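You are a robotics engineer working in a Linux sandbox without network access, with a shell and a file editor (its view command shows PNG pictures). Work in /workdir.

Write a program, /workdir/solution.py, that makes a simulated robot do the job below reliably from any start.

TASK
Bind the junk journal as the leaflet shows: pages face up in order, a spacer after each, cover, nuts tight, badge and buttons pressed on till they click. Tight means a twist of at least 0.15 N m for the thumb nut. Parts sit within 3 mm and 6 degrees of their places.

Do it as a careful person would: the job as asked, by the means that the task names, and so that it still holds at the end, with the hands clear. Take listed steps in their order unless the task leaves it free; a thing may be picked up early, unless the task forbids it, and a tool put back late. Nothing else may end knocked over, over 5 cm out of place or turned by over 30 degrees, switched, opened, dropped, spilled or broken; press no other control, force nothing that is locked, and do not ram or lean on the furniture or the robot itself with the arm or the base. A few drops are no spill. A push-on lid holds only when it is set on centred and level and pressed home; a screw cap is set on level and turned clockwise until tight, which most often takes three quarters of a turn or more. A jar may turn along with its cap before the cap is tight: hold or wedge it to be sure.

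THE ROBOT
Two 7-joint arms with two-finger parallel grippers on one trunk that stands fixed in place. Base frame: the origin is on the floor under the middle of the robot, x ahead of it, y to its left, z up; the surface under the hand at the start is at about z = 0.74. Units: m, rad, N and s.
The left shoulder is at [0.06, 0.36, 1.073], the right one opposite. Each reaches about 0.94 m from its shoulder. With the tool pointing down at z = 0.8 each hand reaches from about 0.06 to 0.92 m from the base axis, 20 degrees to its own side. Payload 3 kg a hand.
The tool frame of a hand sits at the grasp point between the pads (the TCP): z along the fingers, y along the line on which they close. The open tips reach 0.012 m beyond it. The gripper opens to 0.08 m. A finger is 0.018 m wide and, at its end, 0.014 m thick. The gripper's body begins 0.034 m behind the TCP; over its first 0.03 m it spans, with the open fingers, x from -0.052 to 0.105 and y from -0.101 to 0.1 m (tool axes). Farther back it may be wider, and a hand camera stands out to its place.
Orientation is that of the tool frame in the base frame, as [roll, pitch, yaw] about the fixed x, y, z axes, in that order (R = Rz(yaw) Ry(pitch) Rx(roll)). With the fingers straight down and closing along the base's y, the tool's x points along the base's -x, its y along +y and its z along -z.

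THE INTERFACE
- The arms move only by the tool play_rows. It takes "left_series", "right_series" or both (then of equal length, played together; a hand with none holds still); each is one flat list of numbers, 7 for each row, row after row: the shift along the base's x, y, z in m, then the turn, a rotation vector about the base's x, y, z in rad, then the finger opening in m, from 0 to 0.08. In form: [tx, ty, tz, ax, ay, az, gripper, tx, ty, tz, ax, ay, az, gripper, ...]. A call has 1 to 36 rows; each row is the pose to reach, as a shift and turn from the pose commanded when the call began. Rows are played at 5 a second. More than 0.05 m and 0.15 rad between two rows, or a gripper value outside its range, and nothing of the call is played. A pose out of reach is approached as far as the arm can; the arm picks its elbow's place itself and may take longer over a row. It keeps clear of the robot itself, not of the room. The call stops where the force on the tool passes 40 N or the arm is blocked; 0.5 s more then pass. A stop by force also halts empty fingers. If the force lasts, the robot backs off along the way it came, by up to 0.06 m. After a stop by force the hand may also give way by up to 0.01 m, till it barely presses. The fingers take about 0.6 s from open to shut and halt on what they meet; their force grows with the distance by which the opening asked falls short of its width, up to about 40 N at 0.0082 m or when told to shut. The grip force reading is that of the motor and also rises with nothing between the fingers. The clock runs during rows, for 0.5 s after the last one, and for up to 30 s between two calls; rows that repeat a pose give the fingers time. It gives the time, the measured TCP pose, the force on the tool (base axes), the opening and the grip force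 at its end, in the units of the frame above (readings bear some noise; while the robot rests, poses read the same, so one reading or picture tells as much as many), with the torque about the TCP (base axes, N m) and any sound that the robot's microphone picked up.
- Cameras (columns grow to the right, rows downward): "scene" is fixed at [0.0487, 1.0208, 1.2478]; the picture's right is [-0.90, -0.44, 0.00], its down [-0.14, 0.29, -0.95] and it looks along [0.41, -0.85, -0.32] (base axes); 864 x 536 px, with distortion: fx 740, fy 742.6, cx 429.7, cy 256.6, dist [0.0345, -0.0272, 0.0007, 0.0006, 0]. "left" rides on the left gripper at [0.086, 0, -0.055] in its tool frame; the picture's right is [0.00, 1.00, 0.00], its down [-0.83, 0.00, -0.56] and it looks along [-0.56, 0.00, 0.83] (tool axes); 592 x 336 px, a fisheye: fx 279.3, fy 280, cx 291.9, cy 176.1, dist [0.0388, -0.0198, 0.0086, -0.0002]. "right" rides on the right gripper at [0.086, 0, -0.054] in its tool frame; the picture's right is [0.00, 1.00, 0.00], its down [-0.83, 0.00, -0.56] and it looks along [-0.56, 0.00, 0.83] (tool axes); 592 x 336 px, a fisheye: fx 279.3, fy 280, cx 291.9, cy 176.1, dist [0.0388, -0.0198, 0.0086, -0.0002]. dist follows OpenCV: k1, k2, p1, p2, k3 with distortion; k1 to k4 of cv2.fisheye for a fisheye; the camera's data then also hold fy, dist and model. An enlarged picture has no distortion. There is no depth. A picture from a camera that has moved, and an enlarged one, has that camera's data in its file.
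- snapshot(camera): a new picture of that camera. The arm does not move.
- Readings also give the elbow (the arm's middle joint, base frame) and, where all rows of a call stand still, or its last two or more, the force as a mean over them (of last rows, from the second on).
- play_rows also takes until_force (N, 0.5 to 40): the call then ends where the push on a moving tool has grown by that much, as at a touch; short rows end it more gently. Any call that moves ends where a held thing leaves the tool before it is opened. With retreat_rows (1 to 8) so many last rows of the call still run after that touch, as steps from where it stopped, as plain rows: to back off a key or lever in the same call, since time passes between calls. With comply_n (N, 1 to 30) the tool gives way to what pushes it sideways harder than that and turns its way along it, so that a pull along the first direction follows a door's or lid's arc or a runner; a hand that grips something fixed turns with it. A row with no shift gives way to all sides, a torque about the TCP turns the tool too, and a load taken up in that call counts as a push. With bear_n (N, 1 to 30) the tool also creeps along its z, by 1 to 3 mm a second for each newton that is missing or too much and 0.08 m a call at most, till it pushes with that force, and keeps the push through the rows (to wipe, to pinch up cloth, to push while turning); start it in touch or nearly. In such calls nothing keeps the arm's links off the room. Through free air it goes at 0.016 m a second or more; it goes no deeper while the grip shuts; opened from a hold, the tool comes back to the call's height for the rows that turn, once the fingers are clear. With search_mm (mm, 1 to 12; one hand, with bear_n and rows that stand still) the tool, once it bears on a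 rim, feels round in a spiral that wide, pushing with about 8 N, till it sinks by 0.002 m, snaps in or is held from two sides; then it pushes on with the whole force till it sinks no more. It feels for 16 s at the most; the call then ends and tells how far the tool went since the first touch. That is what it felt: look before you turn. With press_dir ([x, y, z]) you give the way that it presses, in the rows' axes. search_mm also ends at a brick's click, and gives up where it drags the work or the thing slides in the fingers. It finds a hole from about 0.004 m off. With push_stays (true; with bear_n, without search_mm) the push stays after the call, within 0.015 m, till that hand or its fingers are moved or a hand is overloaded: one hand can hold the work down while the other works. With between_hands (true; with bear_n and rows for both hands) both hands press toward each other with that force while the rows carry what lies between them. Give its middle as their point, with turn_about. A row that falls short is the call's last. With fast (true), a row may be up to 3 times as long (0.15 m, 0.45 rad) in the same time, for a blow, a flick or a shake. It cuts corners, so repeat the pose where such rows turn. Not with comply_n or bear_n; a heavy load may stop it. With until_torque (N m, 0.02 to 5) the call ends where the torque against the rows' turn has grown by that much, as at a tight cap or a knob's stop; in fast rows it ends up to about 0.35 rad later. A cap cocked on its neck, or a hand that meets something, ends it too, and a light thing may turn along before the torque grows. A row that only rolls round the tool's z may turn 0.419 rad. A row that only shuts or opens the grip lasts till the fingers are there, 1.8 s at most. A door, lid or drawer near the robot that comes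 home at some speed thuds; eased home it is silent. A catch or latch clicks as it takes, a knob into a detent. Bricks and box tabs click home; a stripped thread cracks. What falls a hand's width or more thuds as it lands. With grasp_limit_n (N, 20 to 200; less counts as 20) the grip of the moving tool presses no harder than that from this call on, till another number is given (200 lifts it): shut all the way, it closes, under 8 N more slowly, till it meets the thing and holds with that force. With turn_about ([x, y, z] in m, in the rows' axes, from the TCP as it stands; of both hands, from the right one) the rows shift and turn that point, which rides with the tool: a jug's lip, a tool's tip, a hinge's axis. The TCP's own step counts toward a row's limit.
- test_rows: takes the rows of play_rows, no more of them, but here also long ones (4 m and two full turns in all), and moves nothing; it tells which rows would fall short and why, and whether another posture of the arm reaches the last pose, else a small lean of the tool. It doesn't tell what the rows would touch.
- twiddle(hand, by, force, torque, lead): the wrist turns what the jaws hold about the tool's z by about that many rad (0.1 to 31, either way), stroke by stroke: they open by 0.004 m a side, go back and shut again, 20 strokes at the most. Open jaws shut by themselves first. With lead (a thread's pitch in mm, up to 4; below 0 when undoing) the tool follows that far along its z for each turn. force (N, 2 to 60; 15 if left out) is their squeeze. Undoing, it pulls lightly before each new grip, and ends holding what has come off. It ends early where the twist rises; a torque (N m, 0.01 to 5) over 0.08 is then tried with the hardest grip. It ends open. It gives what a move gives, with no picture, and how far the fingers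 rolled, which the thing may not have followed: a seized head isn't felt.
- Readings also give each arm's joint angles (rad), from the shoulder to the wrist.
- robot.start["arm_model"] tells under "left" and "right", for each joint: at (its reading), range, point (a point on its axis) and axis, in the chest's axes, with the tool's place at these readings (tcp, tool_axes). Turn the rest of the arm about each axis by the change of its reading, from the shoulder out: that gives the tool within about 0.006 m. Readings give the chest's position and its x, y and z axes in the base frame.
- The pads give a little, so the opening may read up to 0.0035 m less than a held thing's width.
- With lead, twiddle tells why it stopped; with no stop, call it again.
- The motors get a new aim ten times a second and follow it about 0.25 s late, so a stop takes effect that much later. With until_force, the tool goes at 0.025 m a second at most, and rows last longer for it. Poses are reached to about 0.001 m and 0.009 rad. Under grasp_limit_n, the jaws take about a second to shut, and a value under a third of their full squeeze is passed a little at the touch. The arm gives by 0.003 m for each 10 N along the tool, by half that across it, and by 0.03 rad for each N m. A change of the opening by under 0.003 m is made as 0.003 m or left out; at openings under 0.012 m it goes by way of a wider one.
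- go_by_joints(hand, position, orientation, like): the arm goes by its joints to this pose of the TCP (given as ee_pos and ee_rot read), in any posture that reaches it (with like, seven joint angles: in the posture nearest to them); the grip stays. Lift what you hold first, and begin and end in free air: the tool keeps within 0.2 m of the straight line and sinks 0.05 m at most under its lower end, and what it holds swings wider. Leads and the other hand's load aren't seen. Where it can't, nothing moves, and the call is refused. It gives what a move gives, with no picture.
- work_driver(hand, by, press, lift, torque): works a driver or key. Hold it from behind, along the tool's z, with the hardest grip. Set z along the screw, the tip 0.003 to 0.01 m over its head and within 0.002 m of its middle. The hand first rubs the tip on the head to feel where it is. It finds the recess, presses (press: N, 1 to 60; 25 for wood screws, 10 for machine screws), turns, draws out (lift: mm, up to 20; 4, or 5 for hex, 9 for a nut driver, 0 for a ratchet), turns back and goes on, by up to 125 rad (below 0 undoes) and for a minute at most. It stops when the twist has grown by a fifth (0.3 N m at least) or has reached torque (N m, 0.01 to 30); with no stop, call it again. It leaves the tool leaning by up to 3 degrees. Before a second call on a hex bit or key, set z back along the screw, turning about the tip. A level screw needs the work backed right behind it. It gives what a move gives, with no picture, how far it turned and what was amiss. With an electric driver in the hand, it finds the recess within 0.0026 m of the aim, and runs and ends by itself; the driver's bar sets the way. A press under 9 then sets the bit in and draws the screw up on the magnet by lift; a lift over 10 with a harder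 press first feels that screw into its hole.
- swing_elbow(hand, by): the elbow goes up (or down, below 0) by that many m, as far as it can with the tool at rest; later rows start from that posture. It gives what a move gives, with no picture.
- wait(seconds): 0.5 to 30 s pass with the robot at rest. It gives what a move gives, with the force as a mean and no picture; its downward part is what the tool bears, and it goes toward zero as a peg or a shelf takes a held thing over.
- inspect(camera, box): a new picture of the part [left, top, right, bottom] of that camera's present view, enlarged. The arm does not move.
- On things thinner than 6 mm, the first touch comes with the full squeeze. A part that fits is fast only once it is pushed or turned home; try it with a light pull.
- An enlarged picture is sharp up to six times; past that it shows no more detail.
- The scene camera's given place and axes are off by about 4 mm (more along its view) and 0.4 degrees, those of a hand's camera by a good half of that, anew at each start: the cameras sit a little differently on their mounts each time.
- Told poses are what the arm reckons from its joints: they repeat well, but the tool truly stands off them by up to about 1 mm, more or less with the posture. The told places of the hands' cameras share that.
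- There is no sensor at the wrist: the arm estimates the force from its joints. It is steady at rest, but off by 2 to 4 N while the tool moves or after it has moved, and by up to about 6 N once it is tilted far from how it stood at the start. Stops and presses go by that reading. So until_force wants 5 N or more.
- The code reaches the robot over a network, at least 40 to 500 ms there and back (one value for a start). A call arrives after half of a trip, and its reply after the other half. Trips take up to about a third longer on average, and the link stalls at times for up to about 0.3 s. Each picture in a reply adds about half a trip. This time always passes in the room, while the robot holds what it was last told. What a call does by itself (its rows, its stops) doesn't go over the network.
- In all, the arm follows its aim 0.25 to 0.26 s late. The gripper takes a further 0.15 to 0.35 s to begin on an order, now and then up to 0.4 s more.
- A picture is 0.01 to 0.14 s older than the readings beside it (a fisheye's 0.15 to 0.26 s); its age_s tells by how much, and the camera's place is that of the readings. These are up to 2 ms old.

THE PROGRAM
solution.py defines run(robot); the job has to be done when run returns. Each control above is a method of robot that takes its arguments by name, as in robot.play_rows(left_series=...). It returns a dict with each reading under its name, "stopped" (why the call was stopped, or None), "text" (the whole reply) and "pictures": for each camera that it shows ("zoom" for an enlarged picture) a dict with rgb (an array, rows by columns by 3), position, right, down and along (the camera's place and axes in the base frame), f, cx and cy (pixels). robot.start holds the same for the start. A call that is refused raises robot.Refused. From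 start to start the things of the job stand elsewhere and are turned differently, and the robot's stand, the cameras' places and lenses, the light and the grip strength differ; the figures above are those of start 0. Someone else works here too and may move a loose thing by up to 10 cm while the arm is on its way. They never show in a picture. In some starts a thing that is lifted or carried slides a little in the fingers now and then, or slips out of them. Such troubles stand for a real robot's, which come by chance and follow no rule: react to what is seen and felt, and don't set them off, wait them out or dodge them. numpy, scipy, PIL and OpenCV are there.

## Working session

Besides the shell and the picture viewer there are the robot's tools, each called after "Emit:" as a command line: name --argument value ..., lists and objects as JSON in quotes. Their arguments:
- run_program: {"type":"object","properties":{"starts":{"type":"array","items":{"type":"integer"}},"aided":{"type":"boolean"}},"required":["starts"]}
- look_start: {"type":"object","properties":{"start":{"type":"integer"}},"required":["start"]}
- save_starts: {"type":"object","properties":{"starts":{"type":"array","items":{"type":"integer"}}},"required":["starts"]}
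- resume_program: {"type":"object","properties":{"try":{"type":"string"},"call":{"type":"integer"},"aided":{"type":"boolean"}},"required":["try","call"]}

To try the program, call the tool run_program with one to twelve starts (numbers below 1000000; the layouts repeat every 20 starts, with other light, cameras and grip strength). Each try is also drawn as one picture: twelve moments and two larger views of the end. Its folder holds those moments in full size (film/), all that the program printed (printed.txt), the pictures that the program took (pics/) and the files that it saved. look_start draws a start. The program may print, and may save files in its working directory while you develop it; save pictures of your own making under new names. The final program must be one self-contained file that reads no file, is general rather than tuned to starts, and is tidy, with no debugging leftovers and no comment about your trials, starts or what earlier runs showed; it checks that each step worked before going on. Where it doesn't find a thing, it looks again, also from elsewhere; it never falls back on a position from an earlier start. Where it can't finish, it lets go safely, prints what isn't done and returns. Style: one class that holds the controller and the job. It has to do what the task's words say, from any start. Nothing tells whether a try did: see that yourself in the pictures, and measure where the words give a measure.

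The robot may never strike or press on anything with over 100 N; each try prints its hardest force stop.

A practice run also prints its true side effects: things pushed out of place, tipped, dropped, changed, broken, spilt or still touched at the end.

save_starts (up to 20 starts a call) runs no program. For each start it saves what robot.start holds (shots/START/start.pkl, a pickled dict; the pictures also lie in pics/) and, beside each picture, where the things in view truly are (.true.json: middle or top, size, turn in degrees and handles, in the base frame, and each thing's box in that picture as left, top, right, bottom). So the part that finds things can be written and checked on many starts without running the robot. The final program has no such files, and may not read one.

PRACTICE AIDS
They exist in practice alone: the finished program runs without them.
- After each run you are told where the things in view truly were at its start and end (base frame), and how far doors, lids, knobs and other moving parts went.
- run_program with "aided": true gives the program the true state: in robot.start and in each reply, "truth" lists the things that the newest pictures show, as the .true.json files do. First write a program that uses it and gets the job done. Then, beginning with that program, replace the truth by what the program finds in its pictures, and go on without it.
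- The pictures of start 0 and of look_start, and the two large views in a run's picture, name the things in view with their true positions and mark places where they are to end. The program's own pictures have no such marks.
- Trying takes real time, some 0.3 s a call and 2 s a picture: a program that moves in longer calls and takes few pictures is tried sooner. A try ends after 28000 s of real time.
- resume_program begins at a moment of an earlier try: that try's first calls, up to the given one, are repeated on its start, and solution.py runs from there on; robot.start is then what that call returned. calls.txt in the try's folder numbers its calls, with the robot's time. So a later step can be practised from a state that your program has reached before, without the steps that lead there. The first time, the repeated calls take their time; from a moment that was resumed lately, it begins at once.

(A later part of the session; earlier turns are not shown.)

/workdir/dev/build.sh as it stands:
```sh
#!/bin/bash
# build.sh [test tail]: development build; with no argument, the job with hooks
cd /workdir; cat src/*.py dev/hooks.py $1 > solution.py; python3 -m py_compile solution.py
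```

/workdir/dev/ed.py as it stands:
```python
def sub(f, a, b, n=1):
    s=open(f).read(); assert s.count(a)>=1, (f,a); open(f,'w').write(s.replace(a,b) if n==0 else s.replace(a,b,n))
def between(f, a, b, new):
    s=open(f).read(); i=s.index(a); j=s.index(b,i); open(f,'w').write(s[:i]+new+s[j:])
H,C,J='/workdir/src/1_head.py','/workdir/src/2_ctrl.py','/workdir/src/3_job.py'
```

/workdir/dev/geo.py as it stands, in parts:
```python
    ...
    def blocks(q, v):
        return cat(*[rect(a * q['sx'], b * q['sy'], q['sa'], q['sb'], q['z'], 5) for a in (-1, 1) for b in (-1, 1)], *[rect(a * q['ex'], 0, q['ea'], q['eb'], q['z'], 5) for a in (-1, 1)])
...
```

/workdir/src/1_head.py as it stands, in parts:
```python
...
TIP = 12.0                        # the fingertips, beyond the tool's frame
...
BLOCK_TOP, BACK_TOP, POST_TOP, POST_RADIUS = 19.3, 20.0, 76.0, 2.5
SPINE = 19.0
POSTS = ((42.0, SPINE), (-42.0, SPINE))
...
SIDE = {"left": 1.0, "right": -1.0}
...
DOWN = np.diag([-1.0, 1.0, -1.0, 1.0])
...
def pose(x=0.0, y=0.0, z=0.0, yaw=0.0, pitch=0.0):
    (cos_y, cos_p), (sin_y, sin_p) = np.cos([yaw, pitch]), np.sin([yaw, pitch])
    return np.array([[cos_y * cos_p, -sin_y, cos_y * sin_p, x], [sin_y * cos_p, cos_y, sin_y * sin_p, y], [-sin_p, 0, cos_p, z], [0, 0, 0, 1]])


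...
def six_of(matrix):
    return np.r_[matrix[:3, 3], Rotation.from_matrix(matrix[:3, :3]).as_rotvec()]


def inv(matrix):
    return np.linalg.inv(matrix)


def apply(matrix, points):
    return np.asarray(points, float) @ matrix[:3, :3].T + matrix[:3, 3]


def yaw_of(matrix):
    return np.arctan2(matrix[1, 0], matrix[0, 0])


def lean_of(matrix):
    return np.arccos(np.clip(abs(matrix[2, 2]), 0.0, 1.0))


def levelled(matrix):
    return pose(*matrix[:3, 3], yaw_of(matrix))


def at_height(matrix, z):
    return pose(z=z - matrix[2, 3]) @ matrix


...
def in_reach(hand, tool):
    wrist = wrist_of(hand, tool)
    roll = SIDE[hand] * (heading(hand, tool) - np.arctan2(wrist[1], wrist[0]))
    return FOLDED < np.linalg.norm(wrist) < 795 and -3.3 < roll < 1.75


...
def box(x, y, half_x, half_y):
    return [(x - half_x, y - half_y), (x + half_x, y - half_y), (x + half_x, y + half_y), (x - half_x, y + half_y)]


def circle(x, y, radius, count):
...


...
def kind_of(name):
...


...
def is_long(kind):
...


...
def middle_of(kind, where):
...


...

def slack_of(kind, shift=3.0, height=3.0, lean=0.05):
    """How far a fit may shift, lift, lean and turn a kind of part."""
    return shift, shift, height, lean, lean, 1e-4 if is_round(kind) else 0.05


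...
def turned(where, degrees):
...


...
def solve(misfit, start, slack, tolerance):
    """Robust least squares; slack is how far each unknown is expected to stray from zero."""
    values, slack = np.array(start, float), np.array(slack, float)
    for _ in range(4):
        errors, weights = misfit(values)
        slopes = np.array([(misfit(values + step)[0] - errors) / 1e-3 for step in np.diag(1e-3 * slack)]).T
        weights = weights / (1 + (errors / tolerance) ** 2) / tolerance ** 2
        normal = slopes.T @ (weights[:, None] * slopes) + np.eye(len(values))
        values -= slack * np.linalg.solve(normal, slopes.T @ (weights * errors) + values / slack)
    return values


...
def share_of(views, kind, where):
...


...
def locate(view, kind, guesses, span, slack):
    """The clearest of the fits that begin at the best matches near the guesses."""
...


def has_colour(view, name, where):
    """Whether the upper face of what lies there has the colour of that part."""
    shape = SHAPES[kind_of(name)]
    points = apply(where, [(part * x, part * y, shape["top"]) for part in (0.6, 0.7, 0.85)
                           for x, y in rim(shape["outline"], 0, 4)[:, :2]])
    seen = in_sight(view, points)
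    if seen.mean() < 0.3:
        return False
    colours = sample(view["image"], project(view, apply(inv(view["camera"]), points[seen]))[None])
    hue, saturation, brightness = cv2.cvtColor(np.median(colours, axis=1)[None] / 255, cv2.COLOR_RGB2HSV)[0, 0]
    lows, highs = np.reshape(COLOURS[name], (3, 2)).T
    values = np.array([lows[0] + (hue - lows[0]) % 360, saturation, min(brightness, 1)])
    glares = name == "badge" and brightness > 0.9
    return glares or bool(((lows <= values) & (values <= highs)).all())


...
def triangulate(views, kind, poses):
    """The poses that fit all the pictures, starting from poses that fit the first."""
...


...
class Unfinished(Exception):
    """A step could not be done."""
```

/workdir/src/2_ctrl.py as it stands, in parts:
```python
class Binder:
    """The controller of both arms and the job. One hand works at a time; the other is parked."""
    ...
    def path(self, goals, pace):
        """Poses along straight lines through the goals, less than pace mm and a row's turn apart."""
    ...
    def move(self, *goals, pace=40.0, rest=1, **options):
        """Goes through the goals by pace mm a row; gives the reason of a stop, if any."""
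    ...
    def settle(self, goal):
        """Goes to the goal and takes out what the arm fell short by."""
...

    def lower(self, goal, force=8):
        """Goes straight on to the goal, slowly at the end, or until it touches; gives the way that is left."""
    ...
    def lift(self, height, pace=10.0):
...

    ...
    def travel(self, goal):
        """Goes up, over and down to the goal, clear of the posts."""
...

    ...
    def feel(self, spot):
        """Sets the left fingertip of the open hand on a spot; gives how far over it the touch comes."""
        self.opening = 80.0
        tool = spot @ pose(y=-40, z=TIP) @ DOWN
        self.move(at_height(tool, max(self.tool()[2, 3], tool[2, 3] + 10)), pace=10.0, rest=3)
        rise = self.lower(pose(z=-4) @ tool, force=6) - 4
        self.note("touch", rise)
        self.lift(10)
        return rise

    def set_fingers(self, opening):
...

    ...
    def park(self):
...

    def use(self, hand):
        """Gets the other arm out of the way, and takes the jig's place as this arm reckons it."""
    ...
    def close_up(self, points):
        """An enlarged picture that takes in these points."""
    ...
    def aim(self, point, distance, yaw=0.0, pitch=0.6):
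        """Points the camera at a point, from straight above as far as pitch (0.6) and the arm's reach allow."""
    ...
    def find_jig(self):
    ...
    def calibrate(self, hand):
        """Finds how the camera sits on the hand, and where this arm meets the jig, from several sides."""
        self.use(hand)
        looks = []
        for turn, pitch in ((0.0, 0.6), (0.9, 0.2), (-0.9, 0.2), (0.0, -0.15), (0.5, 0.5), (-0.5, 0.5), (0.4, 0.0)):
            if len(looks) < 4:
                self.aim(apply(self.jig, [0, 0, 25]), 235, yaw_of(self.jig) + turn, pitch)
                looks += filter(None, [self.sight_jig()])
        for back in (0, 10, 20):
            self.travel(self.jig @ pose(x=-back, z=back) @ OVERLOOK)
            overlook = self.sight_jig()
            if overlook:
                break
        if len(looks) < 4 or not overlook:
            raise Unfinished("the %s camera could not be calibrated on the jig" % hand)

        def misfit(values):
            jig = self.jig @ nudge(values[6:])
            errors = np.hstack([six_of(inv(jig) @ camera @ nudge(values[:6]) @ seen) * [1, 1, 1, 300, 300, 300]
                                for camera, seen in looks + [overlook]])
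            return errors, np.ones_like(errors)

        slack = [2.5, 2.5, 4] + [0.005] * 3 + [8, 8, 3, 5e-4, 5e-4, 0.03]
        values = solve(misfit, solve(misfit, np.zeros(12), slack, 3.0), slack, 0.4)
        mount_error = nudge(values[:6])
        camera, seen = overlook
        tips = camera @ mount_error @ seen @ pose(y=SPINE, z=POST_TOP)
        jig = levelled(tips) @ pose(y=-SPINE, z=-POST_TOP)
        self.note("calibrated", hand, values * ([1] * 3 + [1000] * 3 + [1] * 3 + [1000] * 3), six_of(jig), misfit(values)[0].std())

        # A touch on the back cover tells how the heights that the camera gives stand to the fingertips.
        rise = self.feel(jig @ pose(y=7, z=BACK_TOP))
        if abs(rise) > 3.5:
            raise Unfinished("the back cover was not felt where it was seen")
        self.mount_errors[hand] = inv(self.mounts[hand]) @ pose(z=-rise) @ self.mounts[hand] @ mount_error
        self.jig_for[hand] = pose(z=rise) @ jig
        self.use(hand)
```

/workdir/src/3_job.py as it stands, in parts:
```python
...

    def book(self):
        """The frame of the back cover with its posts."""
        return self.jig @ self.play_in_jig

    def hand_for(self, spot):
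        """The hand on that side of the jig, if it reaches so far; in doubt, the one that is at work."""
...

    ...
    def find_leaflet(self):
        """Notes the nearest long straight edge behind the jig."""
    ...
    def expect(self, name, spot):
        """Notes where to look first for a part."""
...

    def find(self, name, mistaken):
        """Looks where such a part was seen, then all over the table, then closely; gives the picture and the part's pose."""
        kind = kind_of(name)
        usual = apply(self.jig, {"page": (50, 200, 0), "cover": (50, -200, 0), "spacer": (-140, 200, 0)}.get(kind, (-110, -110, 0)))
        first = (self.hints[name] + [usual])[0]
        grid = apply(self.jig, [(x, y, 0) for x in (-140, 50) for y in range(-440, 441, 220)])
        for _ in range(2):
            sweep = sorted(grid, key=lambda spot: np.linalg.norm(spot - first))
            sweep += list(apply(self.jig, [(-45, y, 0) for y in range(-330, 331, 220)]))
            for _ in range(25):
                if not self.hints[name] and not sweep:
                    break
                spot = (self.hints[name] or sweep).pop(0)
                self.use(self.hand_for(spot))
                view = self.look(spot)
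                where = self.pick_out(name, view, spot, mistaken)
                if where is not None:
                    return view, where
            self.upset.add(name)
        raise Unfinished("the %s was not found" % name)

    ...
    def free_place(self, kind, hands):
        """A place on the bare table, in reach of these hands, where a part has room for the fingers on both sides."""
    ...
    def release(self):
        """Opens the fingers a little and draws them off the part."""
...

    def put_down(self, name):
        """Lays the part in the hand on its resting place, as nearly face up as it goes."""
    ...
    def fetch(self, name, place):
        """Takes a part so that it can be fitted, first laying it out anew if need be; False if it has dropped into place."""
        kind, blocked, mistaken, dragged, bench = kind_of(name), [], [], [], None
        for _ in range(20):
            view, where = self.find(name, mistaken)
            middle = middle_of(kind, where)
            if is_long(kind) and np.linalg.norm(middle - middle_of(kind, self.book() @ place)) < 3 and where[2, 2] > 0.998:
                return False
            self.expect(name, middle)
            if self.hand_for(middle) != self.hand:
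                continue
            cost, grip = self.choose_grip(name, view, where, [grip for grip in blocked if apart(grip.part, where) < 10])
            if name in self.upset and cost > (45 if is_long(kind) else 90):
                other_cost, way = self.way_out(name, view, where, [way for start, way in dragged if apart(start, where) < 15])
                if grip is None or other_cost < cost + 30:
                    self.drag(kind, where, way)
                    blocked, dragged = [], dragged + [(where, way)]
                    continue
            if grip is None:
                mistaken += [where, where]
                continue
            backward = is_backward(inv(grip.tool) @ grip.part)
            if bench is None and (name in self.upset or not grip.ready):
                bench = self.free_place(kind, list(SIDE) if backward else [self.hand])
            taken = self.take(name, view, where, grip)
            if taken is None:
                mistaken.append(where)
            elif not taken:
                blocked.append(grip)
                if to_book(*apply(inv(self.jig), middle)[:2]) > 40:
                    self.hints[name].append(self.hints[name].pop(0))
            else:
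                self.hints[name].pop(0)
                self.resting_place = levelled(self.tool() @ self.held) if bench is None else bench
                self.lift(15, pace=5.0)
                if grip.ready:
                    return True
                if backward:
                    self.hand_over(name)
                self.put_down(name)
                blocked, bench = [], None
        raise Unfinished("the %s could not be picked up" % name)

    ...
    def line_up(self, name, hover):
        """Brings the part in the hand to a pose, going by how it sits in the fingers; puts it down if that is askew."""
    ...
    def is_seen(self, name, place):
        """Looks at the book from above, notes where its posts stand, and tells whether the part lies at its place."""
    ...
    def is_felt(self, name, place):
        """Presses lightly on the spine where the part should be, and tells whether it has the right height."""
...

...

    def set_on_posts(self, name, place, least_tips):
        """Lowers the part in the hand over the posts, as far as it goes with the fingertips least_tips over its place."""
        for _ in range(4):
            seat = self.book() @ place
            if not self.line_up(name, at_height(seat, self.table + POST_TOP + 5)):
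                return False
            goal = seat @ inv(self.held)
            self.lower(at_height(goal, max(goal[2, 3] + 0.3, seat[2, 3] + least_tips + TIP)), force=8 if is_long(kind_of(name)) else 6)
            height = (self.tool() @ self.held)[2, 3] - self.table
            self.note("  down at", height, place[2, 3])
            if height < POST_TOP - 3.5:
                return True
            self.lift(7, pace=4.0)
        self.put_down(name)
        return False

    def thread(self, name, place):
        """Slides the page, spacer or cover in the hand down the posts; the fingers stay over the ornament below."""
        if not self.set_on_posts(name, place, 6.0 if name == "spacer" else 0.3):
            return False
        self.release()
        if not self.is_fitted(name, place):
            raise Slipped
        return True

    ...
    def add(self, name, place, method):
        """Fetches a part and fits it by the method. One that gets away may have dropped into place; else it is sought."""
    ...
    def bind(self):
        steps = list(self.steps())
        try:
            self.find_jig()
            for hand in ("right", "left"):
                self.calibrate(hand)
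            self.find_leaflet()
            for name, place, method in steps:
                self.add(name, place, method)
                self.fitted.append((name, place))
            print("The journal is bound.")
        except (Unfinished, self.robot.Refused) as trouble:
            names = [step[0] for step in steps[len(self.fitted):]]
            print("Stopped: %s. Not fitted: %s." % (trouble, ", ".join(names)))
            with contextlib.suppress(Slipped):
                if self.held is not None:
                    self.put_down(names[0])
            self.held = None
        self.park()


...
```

```bash
cd /workdir; python3 - <<'E'
import sys; sys.path.insert(0,'dev')
from ed import *
sub(C,'''        tool = spot @ pose(y=-40, z=TIP) @ DOWN
''','''        tool = spot @ pose(y=-40, z=TIP) @ DOWN
        if not in_reach(self.hand, tool):
            tool = spot @ pose(-9, -40, pitch=-0.1) @ pose(9, 0, TIP) @ DOWN
''')
sub(C,'''        """Finds how the camera sits on the hand, and where this arm meets the jig, from several sides."""
''','''        """Finds how the camera sits on the hand, and where this arm meets the jig, from several sides; tells whether it has."""
''')
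sub(C,'''            raise Unfinished("the %s camera could not be calibrated on the jig" % hand)
''','''            return False
''')
sub(C,'''            raise Unfinished("the back cover was not felt where it was seen")
''','''            return False
''')
sub(C,'''        self.jig_for[hand] = pose(z=rise) @ jig
        self.use(hand)
''','''        self.jig_for[hand] = pose(z=rise) @ jig
        self.use(hand)
        return True

    def find_posts(self):
        """Measures from two sides where the tips of the posts stand: the back cover may have been pulled out of the jig."""
        views = []
        for turn in (0.0, 0.9):
            self.aim(apply(self.jig, [0, SPINE, POST_TOP]), 180, yaw_of(self.jig) + turn, 0.1)
            views.append(self.close_up(apply(self.jig, [(x, y, POST_TOP - 4) for x, y in box(0, SPINE, 60, 20)])))
        guess, _ = locate(views[0], "posts", turned(self.jig @ pose(z=1.5), range(-6, 7)), 10, slack_of("posts"))
        posts = next(triangulate(views, "posts", [guess]))
        self.note("FIND POSTS", six_of(inv(self.jig) @ upright(posts)) * [1, 1, 1, 57.3, 57.3, 57.3], np.array([share_of([view], "posts", posts) for view in views]))
        if share_of(views, "posts", posts) > 0.65:
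            self.play_in_jig = inv(self.jig) @ upright(posts)

    def book(self):
        """The frame of the back cover with its posts."""
        return self.jig @ self.play_in_jig
''')
sub(C,'''        tips = camera @ mount_error @ seen @ pose(y=SPINE, z=POST_TOP)
        jig = levelled(tips) @ pose(y=-SPINE, z=-POST_TOP)
''','''        jig = upright(camera @ mount_error @ seen)
''')
sub(J,'''    def book(self):
        """The frame of the back cover with its posts."""
        return self.jig @ self.play_in_jig

''','')
sub(H,'''def at_height(matrix, z):''','''def upright(book):
    """The level pose of the book that has the tips of the posts at the same place."""
    return levelled(book @ pose(y=SPINE, z=POST_TOP)) @ pose(y=-SPINE, z=-POST_TOP)


def at_height(matrix, z):''')
sub(H,'''def slack_of(''','''def off_posts(kind, where):
    """How far the holes of a page, spacer or cover lie beside the posts, at a pose in the jig's frame."""
    holes = apply(where, [(x, 0 if kind == "spacer" else y, 0) for x, y in POSTS])[:, :2]
    return min(np.linalg.norm(pair - POSTS, axis=1).max() for pair in (holes, holes[::-1]))


def slack_of(''')
sub(J,'''            for hand in ("right", "left"):
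                self.calibrate(hand)
''','''            for hand in ("right", "left"):
                if not any(self.calibrate(hand) for _ in range(3)):
                    raise Unfinished("the %s hand could not be calibrated on the jig" % hand)
''')
between(J,'''        for _ in range(4):
            seat = self.book() @ place
            if not self.line_up(name, at_height(seat, self.table + POST_TOP + 5)):''','''    def thread(self''','''        for _ in range(3):
            seat = self.book() @ place
            if not self.line_up(name, self.book() @ at_height(place, POST_TOP + 5)):
                return False
            goal = seat @ inv(self.held)
            self.lower(at_height(goal, max(goal[2, 3] + 0.3, seat[2, 3] + least_tips + TIP)), force=8 if is_long(kind_of(name)) else 6)
            self.note("  down at", (self.tool() @ self.held)[2, 3] - self.table, place[2, 3])
            if (self.tool() @ self.held - seat)[2, 3] < least_tips + 6:
                if off_posts("page", self.play_in_jig) < 1.5 and self.play_in_jig[2, 3] < 1.5:
                    return True
                self.draw_home()
            self.lift(7, pace=4.0)
        self.put_down(name)
        self.find_posts()
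        return False

    def draw_home(self):
        """Stirs the book by the part that is held on its posts, so that the back cover drops between the jig's blocks."""
        home = at_height(self.jig @ inv(self.book()) @ self.tool(), self.tool()[2, 3] + 1)
        self.move(*[pose(x, y) @ home for x, y in circle(0, 0, 1.8, 8)], home, pace=1.5)
        self.note("DRAWN HOME", self.reading["stopped"])
        self.play_in_jig = np.eye(4)

''')
sub(J,'''        kind, blocked, mistaken, dragged, bench = kind_of(name), [], [], [], None
        for _ in range(20):
            view, where = self.find(name, mistaken)
            middle = middle_of(kind, where)
            if is_long(kind) and np.linalg.norm(middle - middle_of(kind, self.book() @ place)) < 3 and where[2, 2] > 0.998:
                return False
            self.expect(name, middle)
            if self.hand_for(middle) != self.hand:
                continue
''','''        kind, blocked, mistaken, dragged, bench, pushes = kind_of(name), [], [], [], None, 0
        for _ in range(20):
            view, where = self.find(name, mistaken)
            middle = middle_of(kind, where)
            if is_long(kind) and where[2, 2] > 0.8 and off_posts(kind, inv(self.book()) @ where) < 2.5 and pushes < 2:
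                pushes += 1
                if self.push_down(name, place, where):
                    return False
                self.expect(name, middle)
                continue
            self.expect(name, middle)
            if self.hand_for(middle) != self.hand:
                continue
''')
sub(J,'''            if bench is None and (name in self.upset or not grip.ready):
                bench = self.free_place(kind, list(SIDE) if backward else [self.hand])
''','''            too_far = not in_reach(self.hand, self.jig @ place @ pose(z=TIP) @ DOWN)
            if bench is None and (name in self.upset or too_far or not grip.ready):
                bench = self.free_place(kind, list(SIDE) if backward or too_far else [self.hand])
''')
sub(J,'''                if grip.ready:
                    return True
''','''                if grip.ready and not too_far:
                    return True
''')
sub(J,'''    def set_on_posts(self''','''    def push_down(self, name, place, where):
        """Pushes a part that has dropped onto the posts down to its place, as lifting it would pull the book out of the jig."""
        lies_there = abs(where - self.book() @ place)[2, 3] < 2.5 and lean_of(where) < 0.06
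        self.note("PUSH DOWN", lies_there)
        return lies_there or (self.is_felt(name, place) and (name == "spacer" or self.is_seen(name, place)))

    def set_on_posts(self''')
sub(J,'''        grid = apply(self.jig, [(x, y, 0) for x in (-140, 50) for y in range(-440, 441, 220)])
        for _ in range(2):
            sweep = sorted(grid, key=lambda spot: np.linalg.norm(spot - first))
            sweep += list(apply(self.jig, [(-45, y, 0) for y in range(-330, 331, 220)]))
''','''        grid = [(x, y, 0) for x in (-140, 50) for y in range(-440, 441, 220)] + [(-45, y, 0) for y in range(-330, 331, 220)]
        for _ in range(2):
            sweep = sorted(apply(self.jig, grid), key=lambda spot: np.linalg.norm(spot - first))
''')
E
grep -n "upright" src/*.py
```

```text
src/1_head.py:89:def upright(book):
src/1_head.py:178:    """The two sides of an upright cylinder, as seen from eye, unless that is nearly along it."""
src/1_head.py:362:        upright = np.arctan2(frame[2, 0], frame[2, 2])
src/1_head.py:364:        if abs(upright) > 0.6:
src/1_head.py:365:            frame, ready = frame @ pose(pitch=upright), False
src/2_ctrl.py:284:        jig = upright(camera @ mount_error @ seen)
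src/2_ctrl.py:304:        self.note("FIND POSTS", six_of(inv(self.jig) @ upright(posts)) * [1, 1, 1, 57.3, 57.3, 57.3], np.array([share_of([view], "posts", posts) for view in views]))
src/2_ctrl.py:306:            self.play_in_jig = inv(self.jig) @ upright(posts)
```

```bash
cd /workdir; python3 - <<'E'
import sys; sys.path.insert(0,'dev')
from ed import *
sub(H,'def upright(book):','def by_tips(book):')
sub(C,'upright(','by_tips(',0)
sub(H,'''    return min(np.linalg.norm(pair - POSTS, axis=1).max() for pair in (holes, holes[::-1]))
''','''    return np.linalg.norm((np.sort(holes[::-1], axis=0) if False else holes) - POSTS, axis=1).max()
''')
between(H,'''    holes = apply(where, [(x, 0 if kind == "spacer"''','''def slack_of(''','''    holes = [(x * np.sign(where[0, 0]), 0, 0) if kind == "spacer" else (x, y, 0) for x, y in POSTS]
    return np.linalg.norm(apply(where, holes)[:, :2] - POSTS, axis=1).max()


''')
E
cat > dev/t_astray.py <<'E'

# ======== the book is pulled out of the jig between parts
import random as _rnd
def _displace(b, dx, dy, yaw):
    top = max([BACK_TOP] + [p[2, 3] + 6 for _, p in b.fitted])
    b.use('right'); b.opening = 20.0
    post = b.book() @ pose(-42, SPINE, POST_TOP + 3) @ DOWN
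    b.travel(pose(z=25) @ post); b.settle(post); b.set_fingers(0.0)
    up = pose(z=5) @ b.tool(); b.move(up, pace=3.0)
    there = b.jig @ pose(dx, dy, 0, yaw) @ inv(b.jig) @ up
    b.move(there, pace=3.0); b.move(pose(z=-1.2) @ there, pace=3.0); b.set_fingers(20.0); b.lift(25)
    b.note('DISPLACED', dx, dy, np.degrees(yaw))
_insp = None
class Watch:
    def __init__(self, robot, b): self.robot, self.b, self.last = robot, b, None
    def __getattr__(self, k): return getattr(self.robot, k)
    def inspect(self, **o):
        r = self.robot.inspect(**o)
        if r['t'] > 1900: raise Unfinished('time')
        for t in r.get('truth', []):
            if t['name'] == 'blue page' and self.b.fitted:
                cur = (tuple(apply(inv(self.b.jig_for['right']), np.array(t['centre']) * 1000).round().tolist()), t['yaw'], t['tilt'])
                if cur != self.last: self.b.note('    TRUE blue', cur)
                self.last = cur
        return r
def run(robot):
    b = Binder(robot); b.robot = Watch(robot, b); _rnd.seed(float(robot.start['right_ee_pos'][0]))
    steps = list(b.steps())[:12]
    b.find_jig()
    for hand in ('right', 'left'): assert b.calibrate(hand)
    b.find_leaflet(); b.find_posts()
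    when = {_rnd.choice((0, 1, 2)), _rnd.choice((3, 4, 5, 6)), _rnd.choice((7, 8, 9, 10))}
    try:
        for i, (name, place, method) in enumerate(steps):
            if i in when: _displace(b, _rnd.choice((0, 0, 3, -3)), _rnd.choice((3, 5, 7, -4, -6)), np.radians(_rnd.uniform(-2, 2)))
            b.add(name, place, method); b.fitted.append((name, place))
    except Unfinished as e: b.note('GAVE UP', e)
    if b.held is not None: b.release()
    b.park()
E
dev/build.sh dev/t_astray.py
```

```text
(no output)
```

Emit:
run_program --starts '[738,740,742,744,746,753]' --aided true

```text
start 738: the program crashed; ended at 5 s after 4 calls; force stops 0; side effects: none; picture: runs/028_start738/film.png
truly, at the start (base frame, m): blue page middle [0.755, 0.181, 0.758], turned -94.0 degrees; spacer strip middle [0.605, 0.275, 0.757], turned -90.0 degrees; red page middle [0.755, -0.187, 0.758], turned -85.0 degrees; spacer strip middle [0.605, 0.225, 0.757], turned -90.0 degrees; yellow page middle [0.778, 0.08, 0.758], turned -85.0 degrees; spacer strip middle [0.605, 0.175, 0.757], turned -90.0 degrees; green page middle [0.76, 0.272, 0.758], turned -89.0 degrees; spacer strip middle [0.605, 0.125, 0.757], turned -90.0 degrees; purple page middle [0.786, -0.361, 0.758], turned -96.0 degrees; spacer strip middle [0.605, 0.075, 0.757], turned -90.0 degrees; front cover middle [0.773, -0.27, 0.758], turned -95.0 degrees; thumb nut middle [0.518, -0.003, 0.746], turned 100.0 degrees; thumb nut middle [0.526, -0.307, 0.746], turned 38.0 degrees; mask badge middle [0.609, -0.093, 0.744], turned 80.0 degrees; bone button middle [0.808, -0.453, 0.744], turned -48.0 degrees; bone button middle [0.591, -0.032, 0.744], turned 54.0 degrees
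truly, at the end (base frame, m): blue page middle [0.755, 0.181, 0.758], turned -94.0 degrees; spacer strip middle [0.605, 0.275, 0.757], turned -90.0 degrees; red page middle [0.755, -0.187, 0.758], turned -85.0 degrees; spacer strip middle [0.605, 0.225, 0.757], turned -90.0 degrees; yellow page middle [0.778, 0.08, 0.758], turned -85.0 degrees; spacer strip middle [0.605, 0.175, 0.757], turned -90.0 degrees; green page middle [0.76, 0.272, 0.758], turned -89.0 degrees; spacer strip middle [0.605, 0.125, 0.757], turned -90.0 degrees; purple page middle [0.786, -0.361, 0.758], turned -96.0 degrees; spacer strip middle [0.605, 0.075, 0.757], turned -90.0 degrees; front cover middle [0.773, -0.27, 0.758], turned -95.0 degrees; thumb nut middle [0.518, -0.003, 0.746], turned 100.0 degrees; thumb nut middle [0.526, -0.307, 0.746], turned 38.0 degrees; mask badge middle [0.609, -0.093, 0.744], turned 80.0 degrees; bone button middle [0.808, -0.453, 0.744], turned -48.0 degrees; bone button middle [0.591, -0.032, 0.744], turned 54.0 degrees
Traceback (most recent call last):
  File "solution.py", line 1671, in run
    b.find_jig()
    ~~~~~~~~~~^^
  File "solution.py", line 956, in find_jig
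    view = self.close_up_of("jig", guess, margin=25)
  File "solution.py", line 931, in close_up_of
    return self.close_up(apply(where, [(x, y, shape["top"]) for x, y in box(0, 0, half_x, half_y)]))
           ~~~~~~~~~~~~~^^^^^^^^^^^^^^^^^^^^^^^^^^^^^^^^^^^^^^^^^^^^^^^^^^^^^^^^^^^^^^^^^^^^^^^^^^^^
  File "solution.py", line 925, in close_up
    reply = self.robot.inspect(camera=self.hand, box=[int(value) for value in corners])
  File "solution.py", line 1661, in inspect
    if r['t'] > 1900: raise Unfinished('time')
       ~^^^^^
KeyError: 't'

start 740: the program crashed; ended at 6 s after 4 calls; force stops 0; side effects: none; picture: runs/028_start740/film.png
truly, at the start (base frame, m): blue page middle [0.67, 0.175, 0.758], turned -90.0 degrees; spacer strip middle [0.505, 0.275, 0.757], turned -90.0 degrees; red page middle [0.67, -0.185, 0.758], turned -90.0 degrees; spacer strip middle [0.505, 0.225, 0.757], turned -90.0 degrees; yellow page middle [0.656, 0.09, 0.758], turned -94.0 degrees; spacer strip middle [0.505, 0.175, 0.757], turned -90.0 degrees; green page middle [0.655, 0.271, 0.758], turned -92.0 degrees; spacer strip middle [0.505, 0.125, 0.757], turned -90.0 degrees; purple page middle [0.68, -0.357, 0.758], turned -86.0 degrees; spacer strip middle [0.505, 0.075, 0.757], turned -90.0 degrees; front cover middle [0.675, -0.269, 0.758], turned -83.0 degrees; thumb nut middle [0.57, 0.024, 0.746], turned -37.0 degrees; thumb nut middle [0.51, -0.116, 0.746], turned -78.0 degrees; mask badge middle [0.535, -0.463, 0.744], turned -122.0 degrees; bone button middle [0.553, -0.294, 0.744], turned -8.0 degrees; bone button middle [0.434, -0.232, 0.744], turned -112.0 degrees
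truly, at the end (base frame, m): blue page middle [0.67, 0.175, 0.758], turned -90.0 degrees; spacer strip middle [0.505, 0.275, 0.757], turned -90.0 degrees; red page middle [0.67, -0.185, 0.758], turned -90.0 degrees; spacer strip middle [0.505, 0.225, 0.757], turned -90.0 degrees; yellow page middle [0.656, 0.09, 0.758], turned -94.0 degrees; spacer strip middle [0.505, 0.175, 0.757], turned -90.0 degrees; green page middle [0.655, 0.271, 0.758], turned -92.0 degrees; spacer strip middle [0.505, 0.125, 0.757], turned -90.0 degrees; purple page middle [0.68, -0.357, 0.758], turned -86.0 degrees; spacer strip middle [0.505, 0.075, 0.757], turned -90.0 degrees; front cover middle [0.675, -0.269, 0.758], turned -83.0 degrees; thumb nut middle [0.57, 0.024, 0.746], turned -37.0 degrees; thumb nut middle [0.51, -0.116, 0.746], turned -78.0 degrees; mask badge middle [0.535, -0.463, 0.744], turned -122.0 degrees; bone button middle [0.553, -0.294, 0.744], turned -8.0 degrees; bone button middle [0.434, -0.232, 0.744], turned -112.0 degrees
Traceback (most recent call last):
  File "solution.py", line 1671, in run
    b.find_jig()
    ~~~~~~~~~~^^
  File "solution.py", line 956, in find_jig
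    view = self.close_up_of("jig", guess, margin=25)
  File "solution.py", line 931, in close_up_of
    return self.close_up(apply(where, [(x, y, shape["top"]) for x, y in box(0, 0, half_x, half_y)]))
           ~~~~~~~~~~~~~^^^^^^^^^^^^^^^^^^^^^^^^^^^^^^^^^^^^^^^^^^^^^^^^^^^^^^^^^^^^^^^^^^^^^^^^^^^^
  File "solution.py", line 925, in close_up
    reply = self.robot.inspect(camera=self.hand, box=[int(value) for value in corners])
  File "solution.py", line 1661, in inspect
    if r['t'] > 1900: raise Unfinished('time')
       ~^^^^^
KeyError: 't'

start 742: the program crashed; ended at 5 s after 4 calls; force stops 0; side effects: none; picture: runs/028_start742/film.png
truly, at the start (base frame, m): blue page middle [0.559, 0.175, 0.758], turned -86.0 degrees; spacer strip middle [0.405, 0.275, 0.757], turned -90.0 degrees; red page middle [0.566, -0.186, 0.758], turned -88.0 degrees; spacer strip middle [0.405, 0.225, 0.757], turned -90.0 degrees; yellow page middle [0.558, 0.086, 0.758], turned -90.0 degrees; spacer strip middle [0.405, 0.175, 0.757], turned -90.0 degrees; green page middle [0.575, 0.257, 0.758], turned -86.0 degrees; spacer strip middle [0.405, 0.125, 0.757], turned -90.0 degrees; purple page middle [0.577, -0.359, 0.758], turned -91.0 degrees; spacer strip middle [0.405, 0.075, 0.757], turned -90.0 degrees; front cover middle [0.554, -0.277, 0.758], turned -86.0 degrees; thumb nut middle [0.317, -0.019, 0.746], turned 22.0 degrees; thumb nut middle [0.364, -0.378, 0.746], turned -71.0 degrees; mask badge middle [0.333, -0.132, 0.744], turned -173.0 degrees; bone button middle [0.413, -0.355, 0.744], turned -29.0 degrees; bone button middle [0.399, -0.056, 0.744], turned 82.0 degrees
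truly, at the end (base frame, m): blue page middle [0.559, 0.175, 0.758], turned -86.0 degrees; spacer strip middle [0.405, 0.275, 0.757], turned -90.0 degrees; red page middle [0.566, -0.186, 0.758], turned -88.0 degrees; spacer strip middle [0.405, 0.225, 0.757], turned -90.0 degrees; yellow page middle [0.558, 0.086, 0.758], turned -90.0 degrees; spacer strip middle [0.405, 0.175, 0.757], turned -90.0 degrees; green page middle [0.575, 0.257, 0.758], turned -86.0 degrees; spacer strip middle [0.405, 0.125, 0.757], turned -90.0 degrees; purple page middle [0.577, -0.359, 0.758], turned -91.0 degrees; spacer strip middle [0.405, 0.075, 0.757], turned -90.0 degrees; front cover middle [0.554, -0.277, 0.758], turned -86.0 degrees; thumb nut middle [0.317, -0.019, 0.746], turned 22.0 degrees; thumb nut middle [0.364, -0.378, 0.746], turned -71.0 degrees; mask badge middle [0.333, -0.132, 0.744], turned -173.0 degrees; bone button middle [0.413, -0.355, 0.744], turned -29.0 degrees; bone button middle [0.399, -0.056, 0.744], turned 82.0 degrees
Traceback (most recent call last):
  File "solution.py", line 1671, in run
    b.find_jig()
    ~~~~~~~~~~^^
  File "solution.py", line 956, in find_jig
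    view = self.close_up_of("jig", guess, margin=25)
  File "solution.py", line 931, in close_up_of
    return self.close_up(apply(where, [(x, y, shape["top"]) for x, y in box(0, 0, half_x, half_y)]))
           ~~~~~~~~~~~~~^^^^^^^^^^^^^^^^^^^^^^^^^^^^^^^^^^^^^^^^^^^^^^^^^^^^^^^^^^^^^^^^^^^^^^^^^^^^
  File "solution.py", line 925, in close_up
    reply = self.robot.inspect(camera=self.hand, box=[int(value) for value in corners])
  File "solution.py", line 1661, in inspect
    if r['t'] > 1900: raise Unfinished('time')
       ~^^^^^
KeyError: 't'

start 744: the program crashed; ended at 6 s after 4 calls; force stops 0; side effects: none; picture: runs/028_start744/film.png
truly, at the start (base frame, m): blue page middle [0.62, 0.067, 0.758], turned -89.0 degrees; spacer strip middle [0.455, 0.175, 0.757], turned -90.0 degrees; red page middle [0.616, -0.285, 0.758], turned -86.0 degrees; spacer strip middle [0.455, 0.125, 0.757], turned -90.0 degrees; yellow page middle [0.629, -0.011, 0.758], turned -88.0 degrees; spacer strip middle [0.455, 0.075, 0.757], turned -90.0 degrees; green page middle [0.62, 0.165, 0.758], turned -90.0 degrees; spacer strip middle [0.455, 0.025, 0.757], turned -90.0 degrees; purple page middle [0.62, -0.465, 0.758], turned -90.0 degrees; spacer strip middle [0.455, -0.025, 0.757], turned -90.0 degrees; front cover middle [0.624, -0.368, 0.758], turned -92.0 degrees; thumb nut middle [0.4, -0.474, 0.746], turned -149.0 degrees; thumb nut middle [0.481, -0.26, 0.746], turned -131.0 degrees; mask badge middle [0.438, -0.345, 0.744], turned 103.0 degrees; bone button middle [0.362, -0.138, 0.744], turned 102.0 degrees; bone button middle [0.372, -0.404, 0.744], turned 21.0 degrees
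truly, at the end (base frame, m): blue page middle [0.62, 0.067, 0.758], turned -89.0 degrees; spacer strip middle [0.455, 0.175, 0.757], turned -90.0 degrees; red page middle [0.616, -0.285, 0.758], turned -86.0 degrees; spacer strip middle [0.455, 0.125, 0.757], turned -90.0 degrees; yellow page middle [0.629, -0.011, 0.758], turned -88.0 degrees; spacer strip middle [0.455, 0.075, 0.757], turned -90.0 degrees; green page middle [0.62, 0.165, 0.758], turned -90.0 degrees; spacer strip middle [0.455, 0.025, 0.757], turned -90.0 degrees; purple page middle [0.62, -0.465, 0.758], turned -90.0 degrees; spacer strip middle [0.455, -0.025, 0.757], turned -90.0 degrees; front cover middle [0.624, -0.368, 0.758], turned -92.0 degrees; thumb nut middle [0.4, -0.474, 0.746], turned -149.0 degrees; thumb nut middle [0.481, -0.26, 0.746], turned -131.0 degrees; mask badge middle [0.438, -0.345, 0.744], turned 103.0 degrees; bone button middle [0.362, -0.138, 0.744], turned 102.0 degrees; bone button middle [0.372, -0.404, 0.744], turned 21.0 degrees
Traceback (most recent call last):
  File "solution.py", line 1671, in run
    b.find_jig()
    ~~~~~~~~~~^^
  File "solution.py", line 956, in find_jig
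    view = self.close_up_of("jig", guess, margin=25)
  File "solution.py", line 931, in close_up_of
    return self.close_up(apply(where, [(x, y, shape["top"]) for x, y in box(0, 0, half_x, half_y)]))
           ~~~~~~~~~~~~~^^^^^^^^^^^^^^^^^^^^^^^^^^^^^^^^^^^^^^^^^^^^^^^^^^^^^^^^^^^^^^^^^^^^^^^^^^^^
  File "solution.py", line 925, in close_up
    reply = self.robot.inspect(camera=self.hand, box=[int(value) for value in corners])
  File "solution.py", line 1661, in inspect
    if r['t'] > 1900: raise Unfinished('time')
       ~^^^^^
KeyError: 't'

start 746: the program crashed; ended at 6 s after 4 calls; force stops 0; side effects: none; picture: runs/028_start746/film.png
truly, at the start (base frame, m): blue page middle [0.526, 0.169, 0.758], turned -84.0 degrees; spacer strip middle [0.355, 0.275, 0.757], turned -90.0 degrees; red page middle [0.52, -0.185, 0.758], turned -90.0 degrees; spacer strip middle [0.355, 0.225, 0.757], turned -90.0 degrees; yellow page middle [0.508, 0.089, 0.758], turned -91.0 degrees; spacer strip middle [0.355, 0.175, 0.757], turned -90.0 degrees; green page middle [0.537, 0.255, 0.758], turned -95.0 degrees; spacer strip middle [0.355, 0.125, 0.757], turned -90.0 degrees; purple page middle [0.509, -0.367, 0.758], turned -94.0 degrees; spacer strip middle [0.355, 0.075, 0.757], turned -90.0 degrees; front cover middle [0.515, -0.281, 0.758], turned -87.0 degrees; thumb nut middle [0.413, -0.227, 0.746], turned -26.0 degrees; thumb nut middle [0.35, -0.16, 0.746], turned 69.0 degrees; mask badge middle [0.411, -0.167, 0.744], turned 136.0 degrees; bone button middle [0.276, -0.309, 0.744], turned 45.0 degrees; bone button middle [0.405, -0.322, 0.744], turned -99.0 degrees
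truly, at the end (base frame, m): blue page middle [0.526, 0.169, 0.758], turned -84.0 degrees; spacer strip middle [0.355, 0.275, 0.757], turned -90.0 degrees; red page middle [0.52, -0.185, 0.758], turned -90.0 degrees; spacer strip middle [0.355, 0.225, 0.757], turned -90.0 degrees; yellow page middle [0.508, 0.089, 0.758], turned -91.0 degrees; spacer strip middle [0.355, 0.175, 0.757], turned -90.0 degrees; green page middle [0.537, 0.255, 0.758], turned -95.0 degrees; spacer strip middle [0.355, 0.125, 0.757], turned -90.0 degrees; purple page middle [0.509, -0.367, 0.758], turned -94.0 degrees; spacer strip middle [0.355, 0.075, 0.757], turned -90.0 degrees; front cover middle [0.515, -0.281, 0.758], turned -87.0 degrees; thumb nut middle [0.413, -0.227, 0.746], turned -26.0 degrees; thumb nut middle [0.35, -0.16, 0.746], turned 69.0 degrees; mask badge middle [0.411, -0.167, 0.744], turned 136.0 degrees; bone button middle [0.276, -0.309, 0.744], turned 45.0 degrees; bone button middle [0.405, -0.322, 0.744], turned -99.0 degrees
Traceback (most recent call last):
  File "solution.py", line 1671, in run
    b.find_jig()
    ~~~~~~~~~~^^
  File "solution.py", line 956, in find_jig
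    view = self.close_up_of("jig", guess, margin=25)
  File "solution.py", line 931, in close_up_of
    return self.close_up(apply(where, [(x, y, shape["top"]) for x, y in box(0, 0, half_x, half_y)]))
           ~~~~~~~~~~~~~^^^^^^^^^^^^^^^^^^^^^^^^^^^^^^^^^^^^^^^^^^^^^^^^^^^^^^^^^^^^^^^^^^^^^^^^^^^^
  File "solution.py", line 925, in close_up
    reply = self.robot.inspect(camera=self.hand, box=[int(value) for value in corners])
  File "solution.py", line 1661, in inspect
    if r['t'] > 1900: raise Unfinished('time')
       ~^^^^^
KeyError: 't'

start 753: the program crashed; ended at 6 s after 4 calls; force stops 0; side effects: none; picture: runs/028_start753/film.png
truly, at the start (base frame, m): blue page middle [0.503, 0.133, 0.758], turned -85.0 degrees; spacer strip middle [0.355, 0.225, 0.757], turned -90.0 degrees; red page middle [0.518, -0.235, 0.758], turned -80.0 degrees; spacer strip middle [0.355, 0.175, 0.757], turned -90.0 degrees; yellow page middle [0.512, 0.032, 0.758], turned -98.0 degrees; spacer strip middle [0.355, 0.125, 0.757], turned -90.0 degrees; green page middle [0.528, 0.219, 0.758], turned -95.0 degrees; spacer strip middle [0.355, 0.075, 0.757], turned -90.0 degrees; purple page middle [0.505, -0.423, 0.758], turned -90.0 degrees; spacer strip middle [0.355, 0.025, 0.757], turned -90.0 degrees; front cover middle [0.516, -0.329, 0.758], turned -93.0 degrees; thumb nut middle [0.346, -0.253, 0.746], turned 141.0 degrees; thumb nut middle [0.286, -0.169, 0.746], turned 86.0 degrees; mask badge middle [0.393, -0.421, 0.744], turned -35.0 degrees; bone button middle [0.344, -0.127, 0.744], turned 88.0 degrees; bone button middle [0.284, -0.065, 0.744], turned 110.0 degrees
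truly, at the end (base frame, m): blue page middle [0.503, 0.133, 0.758], turned -85.0 degrees; spacer strip middle [0.355, 0.225, 0.757], turned -90.0 degrees; red page middle [0.518, -0.235, 0.758], turned -80.0 degrees; spacer strip middle [0.355, 0.175, 0.757], turned -90.0 degrees; yellow page middle [0.512, 0.032, 0.758], turned -98.0 degrees; spacer strip middle [0.355, 0.125, 0.757], turned -90.0 degrees; green page middle [0.528, 0.219, 0.758], turned -95.0 degrees; spacer strip middle [0.355, 0.075, 0.757], turned -90.0 degrees; purple page middle [0.505, -0.423, 0.758], turned -90.0 degrees; spacer strip middle [0.355, 0.025, 0.757], turned -90.0 degrees; front cover middle [0.516, -0.329, 0.758], turned -93.0 degrees; thumb nut middle [0.346, -0.253, 0.746], turned 141.0 degrees; thumb nut middle [0.286, -0.169, 0.746], turned 86.0 degrees; mask badge middle [0.393, -0.421, 0.744], turned -35.0 degrees; bone button middle [0.344, -0.127, 0.744], turned 88.0 degrees; bone button middle [0.284, -0.065, 0.744], turned 110.0 degrees
Traceback (most recent call last):
  File "solution.py", line 1671, in run
    b.find_jig()
    ~~~~~~~~~~^^
  File "solution.py", line 956, in find_jig
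    view = self.close_up_of("jig", guess, margin=25)
  File "solution.py", line 931, in close_up_of
    return self.close_up(apply(where, [(x, y, shape["top"]) for x, y in box(0, 0, half_x, half_y)]))
           ~~~~~~~~~~~~~^^^^^^^^^^^^^^^^^^^^^^^^^^^^^^^^^^^^^^^^^^^^^^^^^^^^^^^^^^^^^^^^^^^^^^^^^^^^
  File "solution.py", line 925, in close_up
    reply = self.robot.inspect(camera=self.hand, box=[int(value) for value in corners])
  File "solution.py", line 1661, in inspect
    if r['t'] > 1900: raise Unfinished('time')
       ~^^^^^
KeyError: 't'
```

```bash
cd /workdir; sed -i "s/if r\['t'\] > 1900/if self.b.reading['t'] > 1900/" dev/t_astray.py; dev/build.sh dev/t_astray.py
```

```text
(no output)
```

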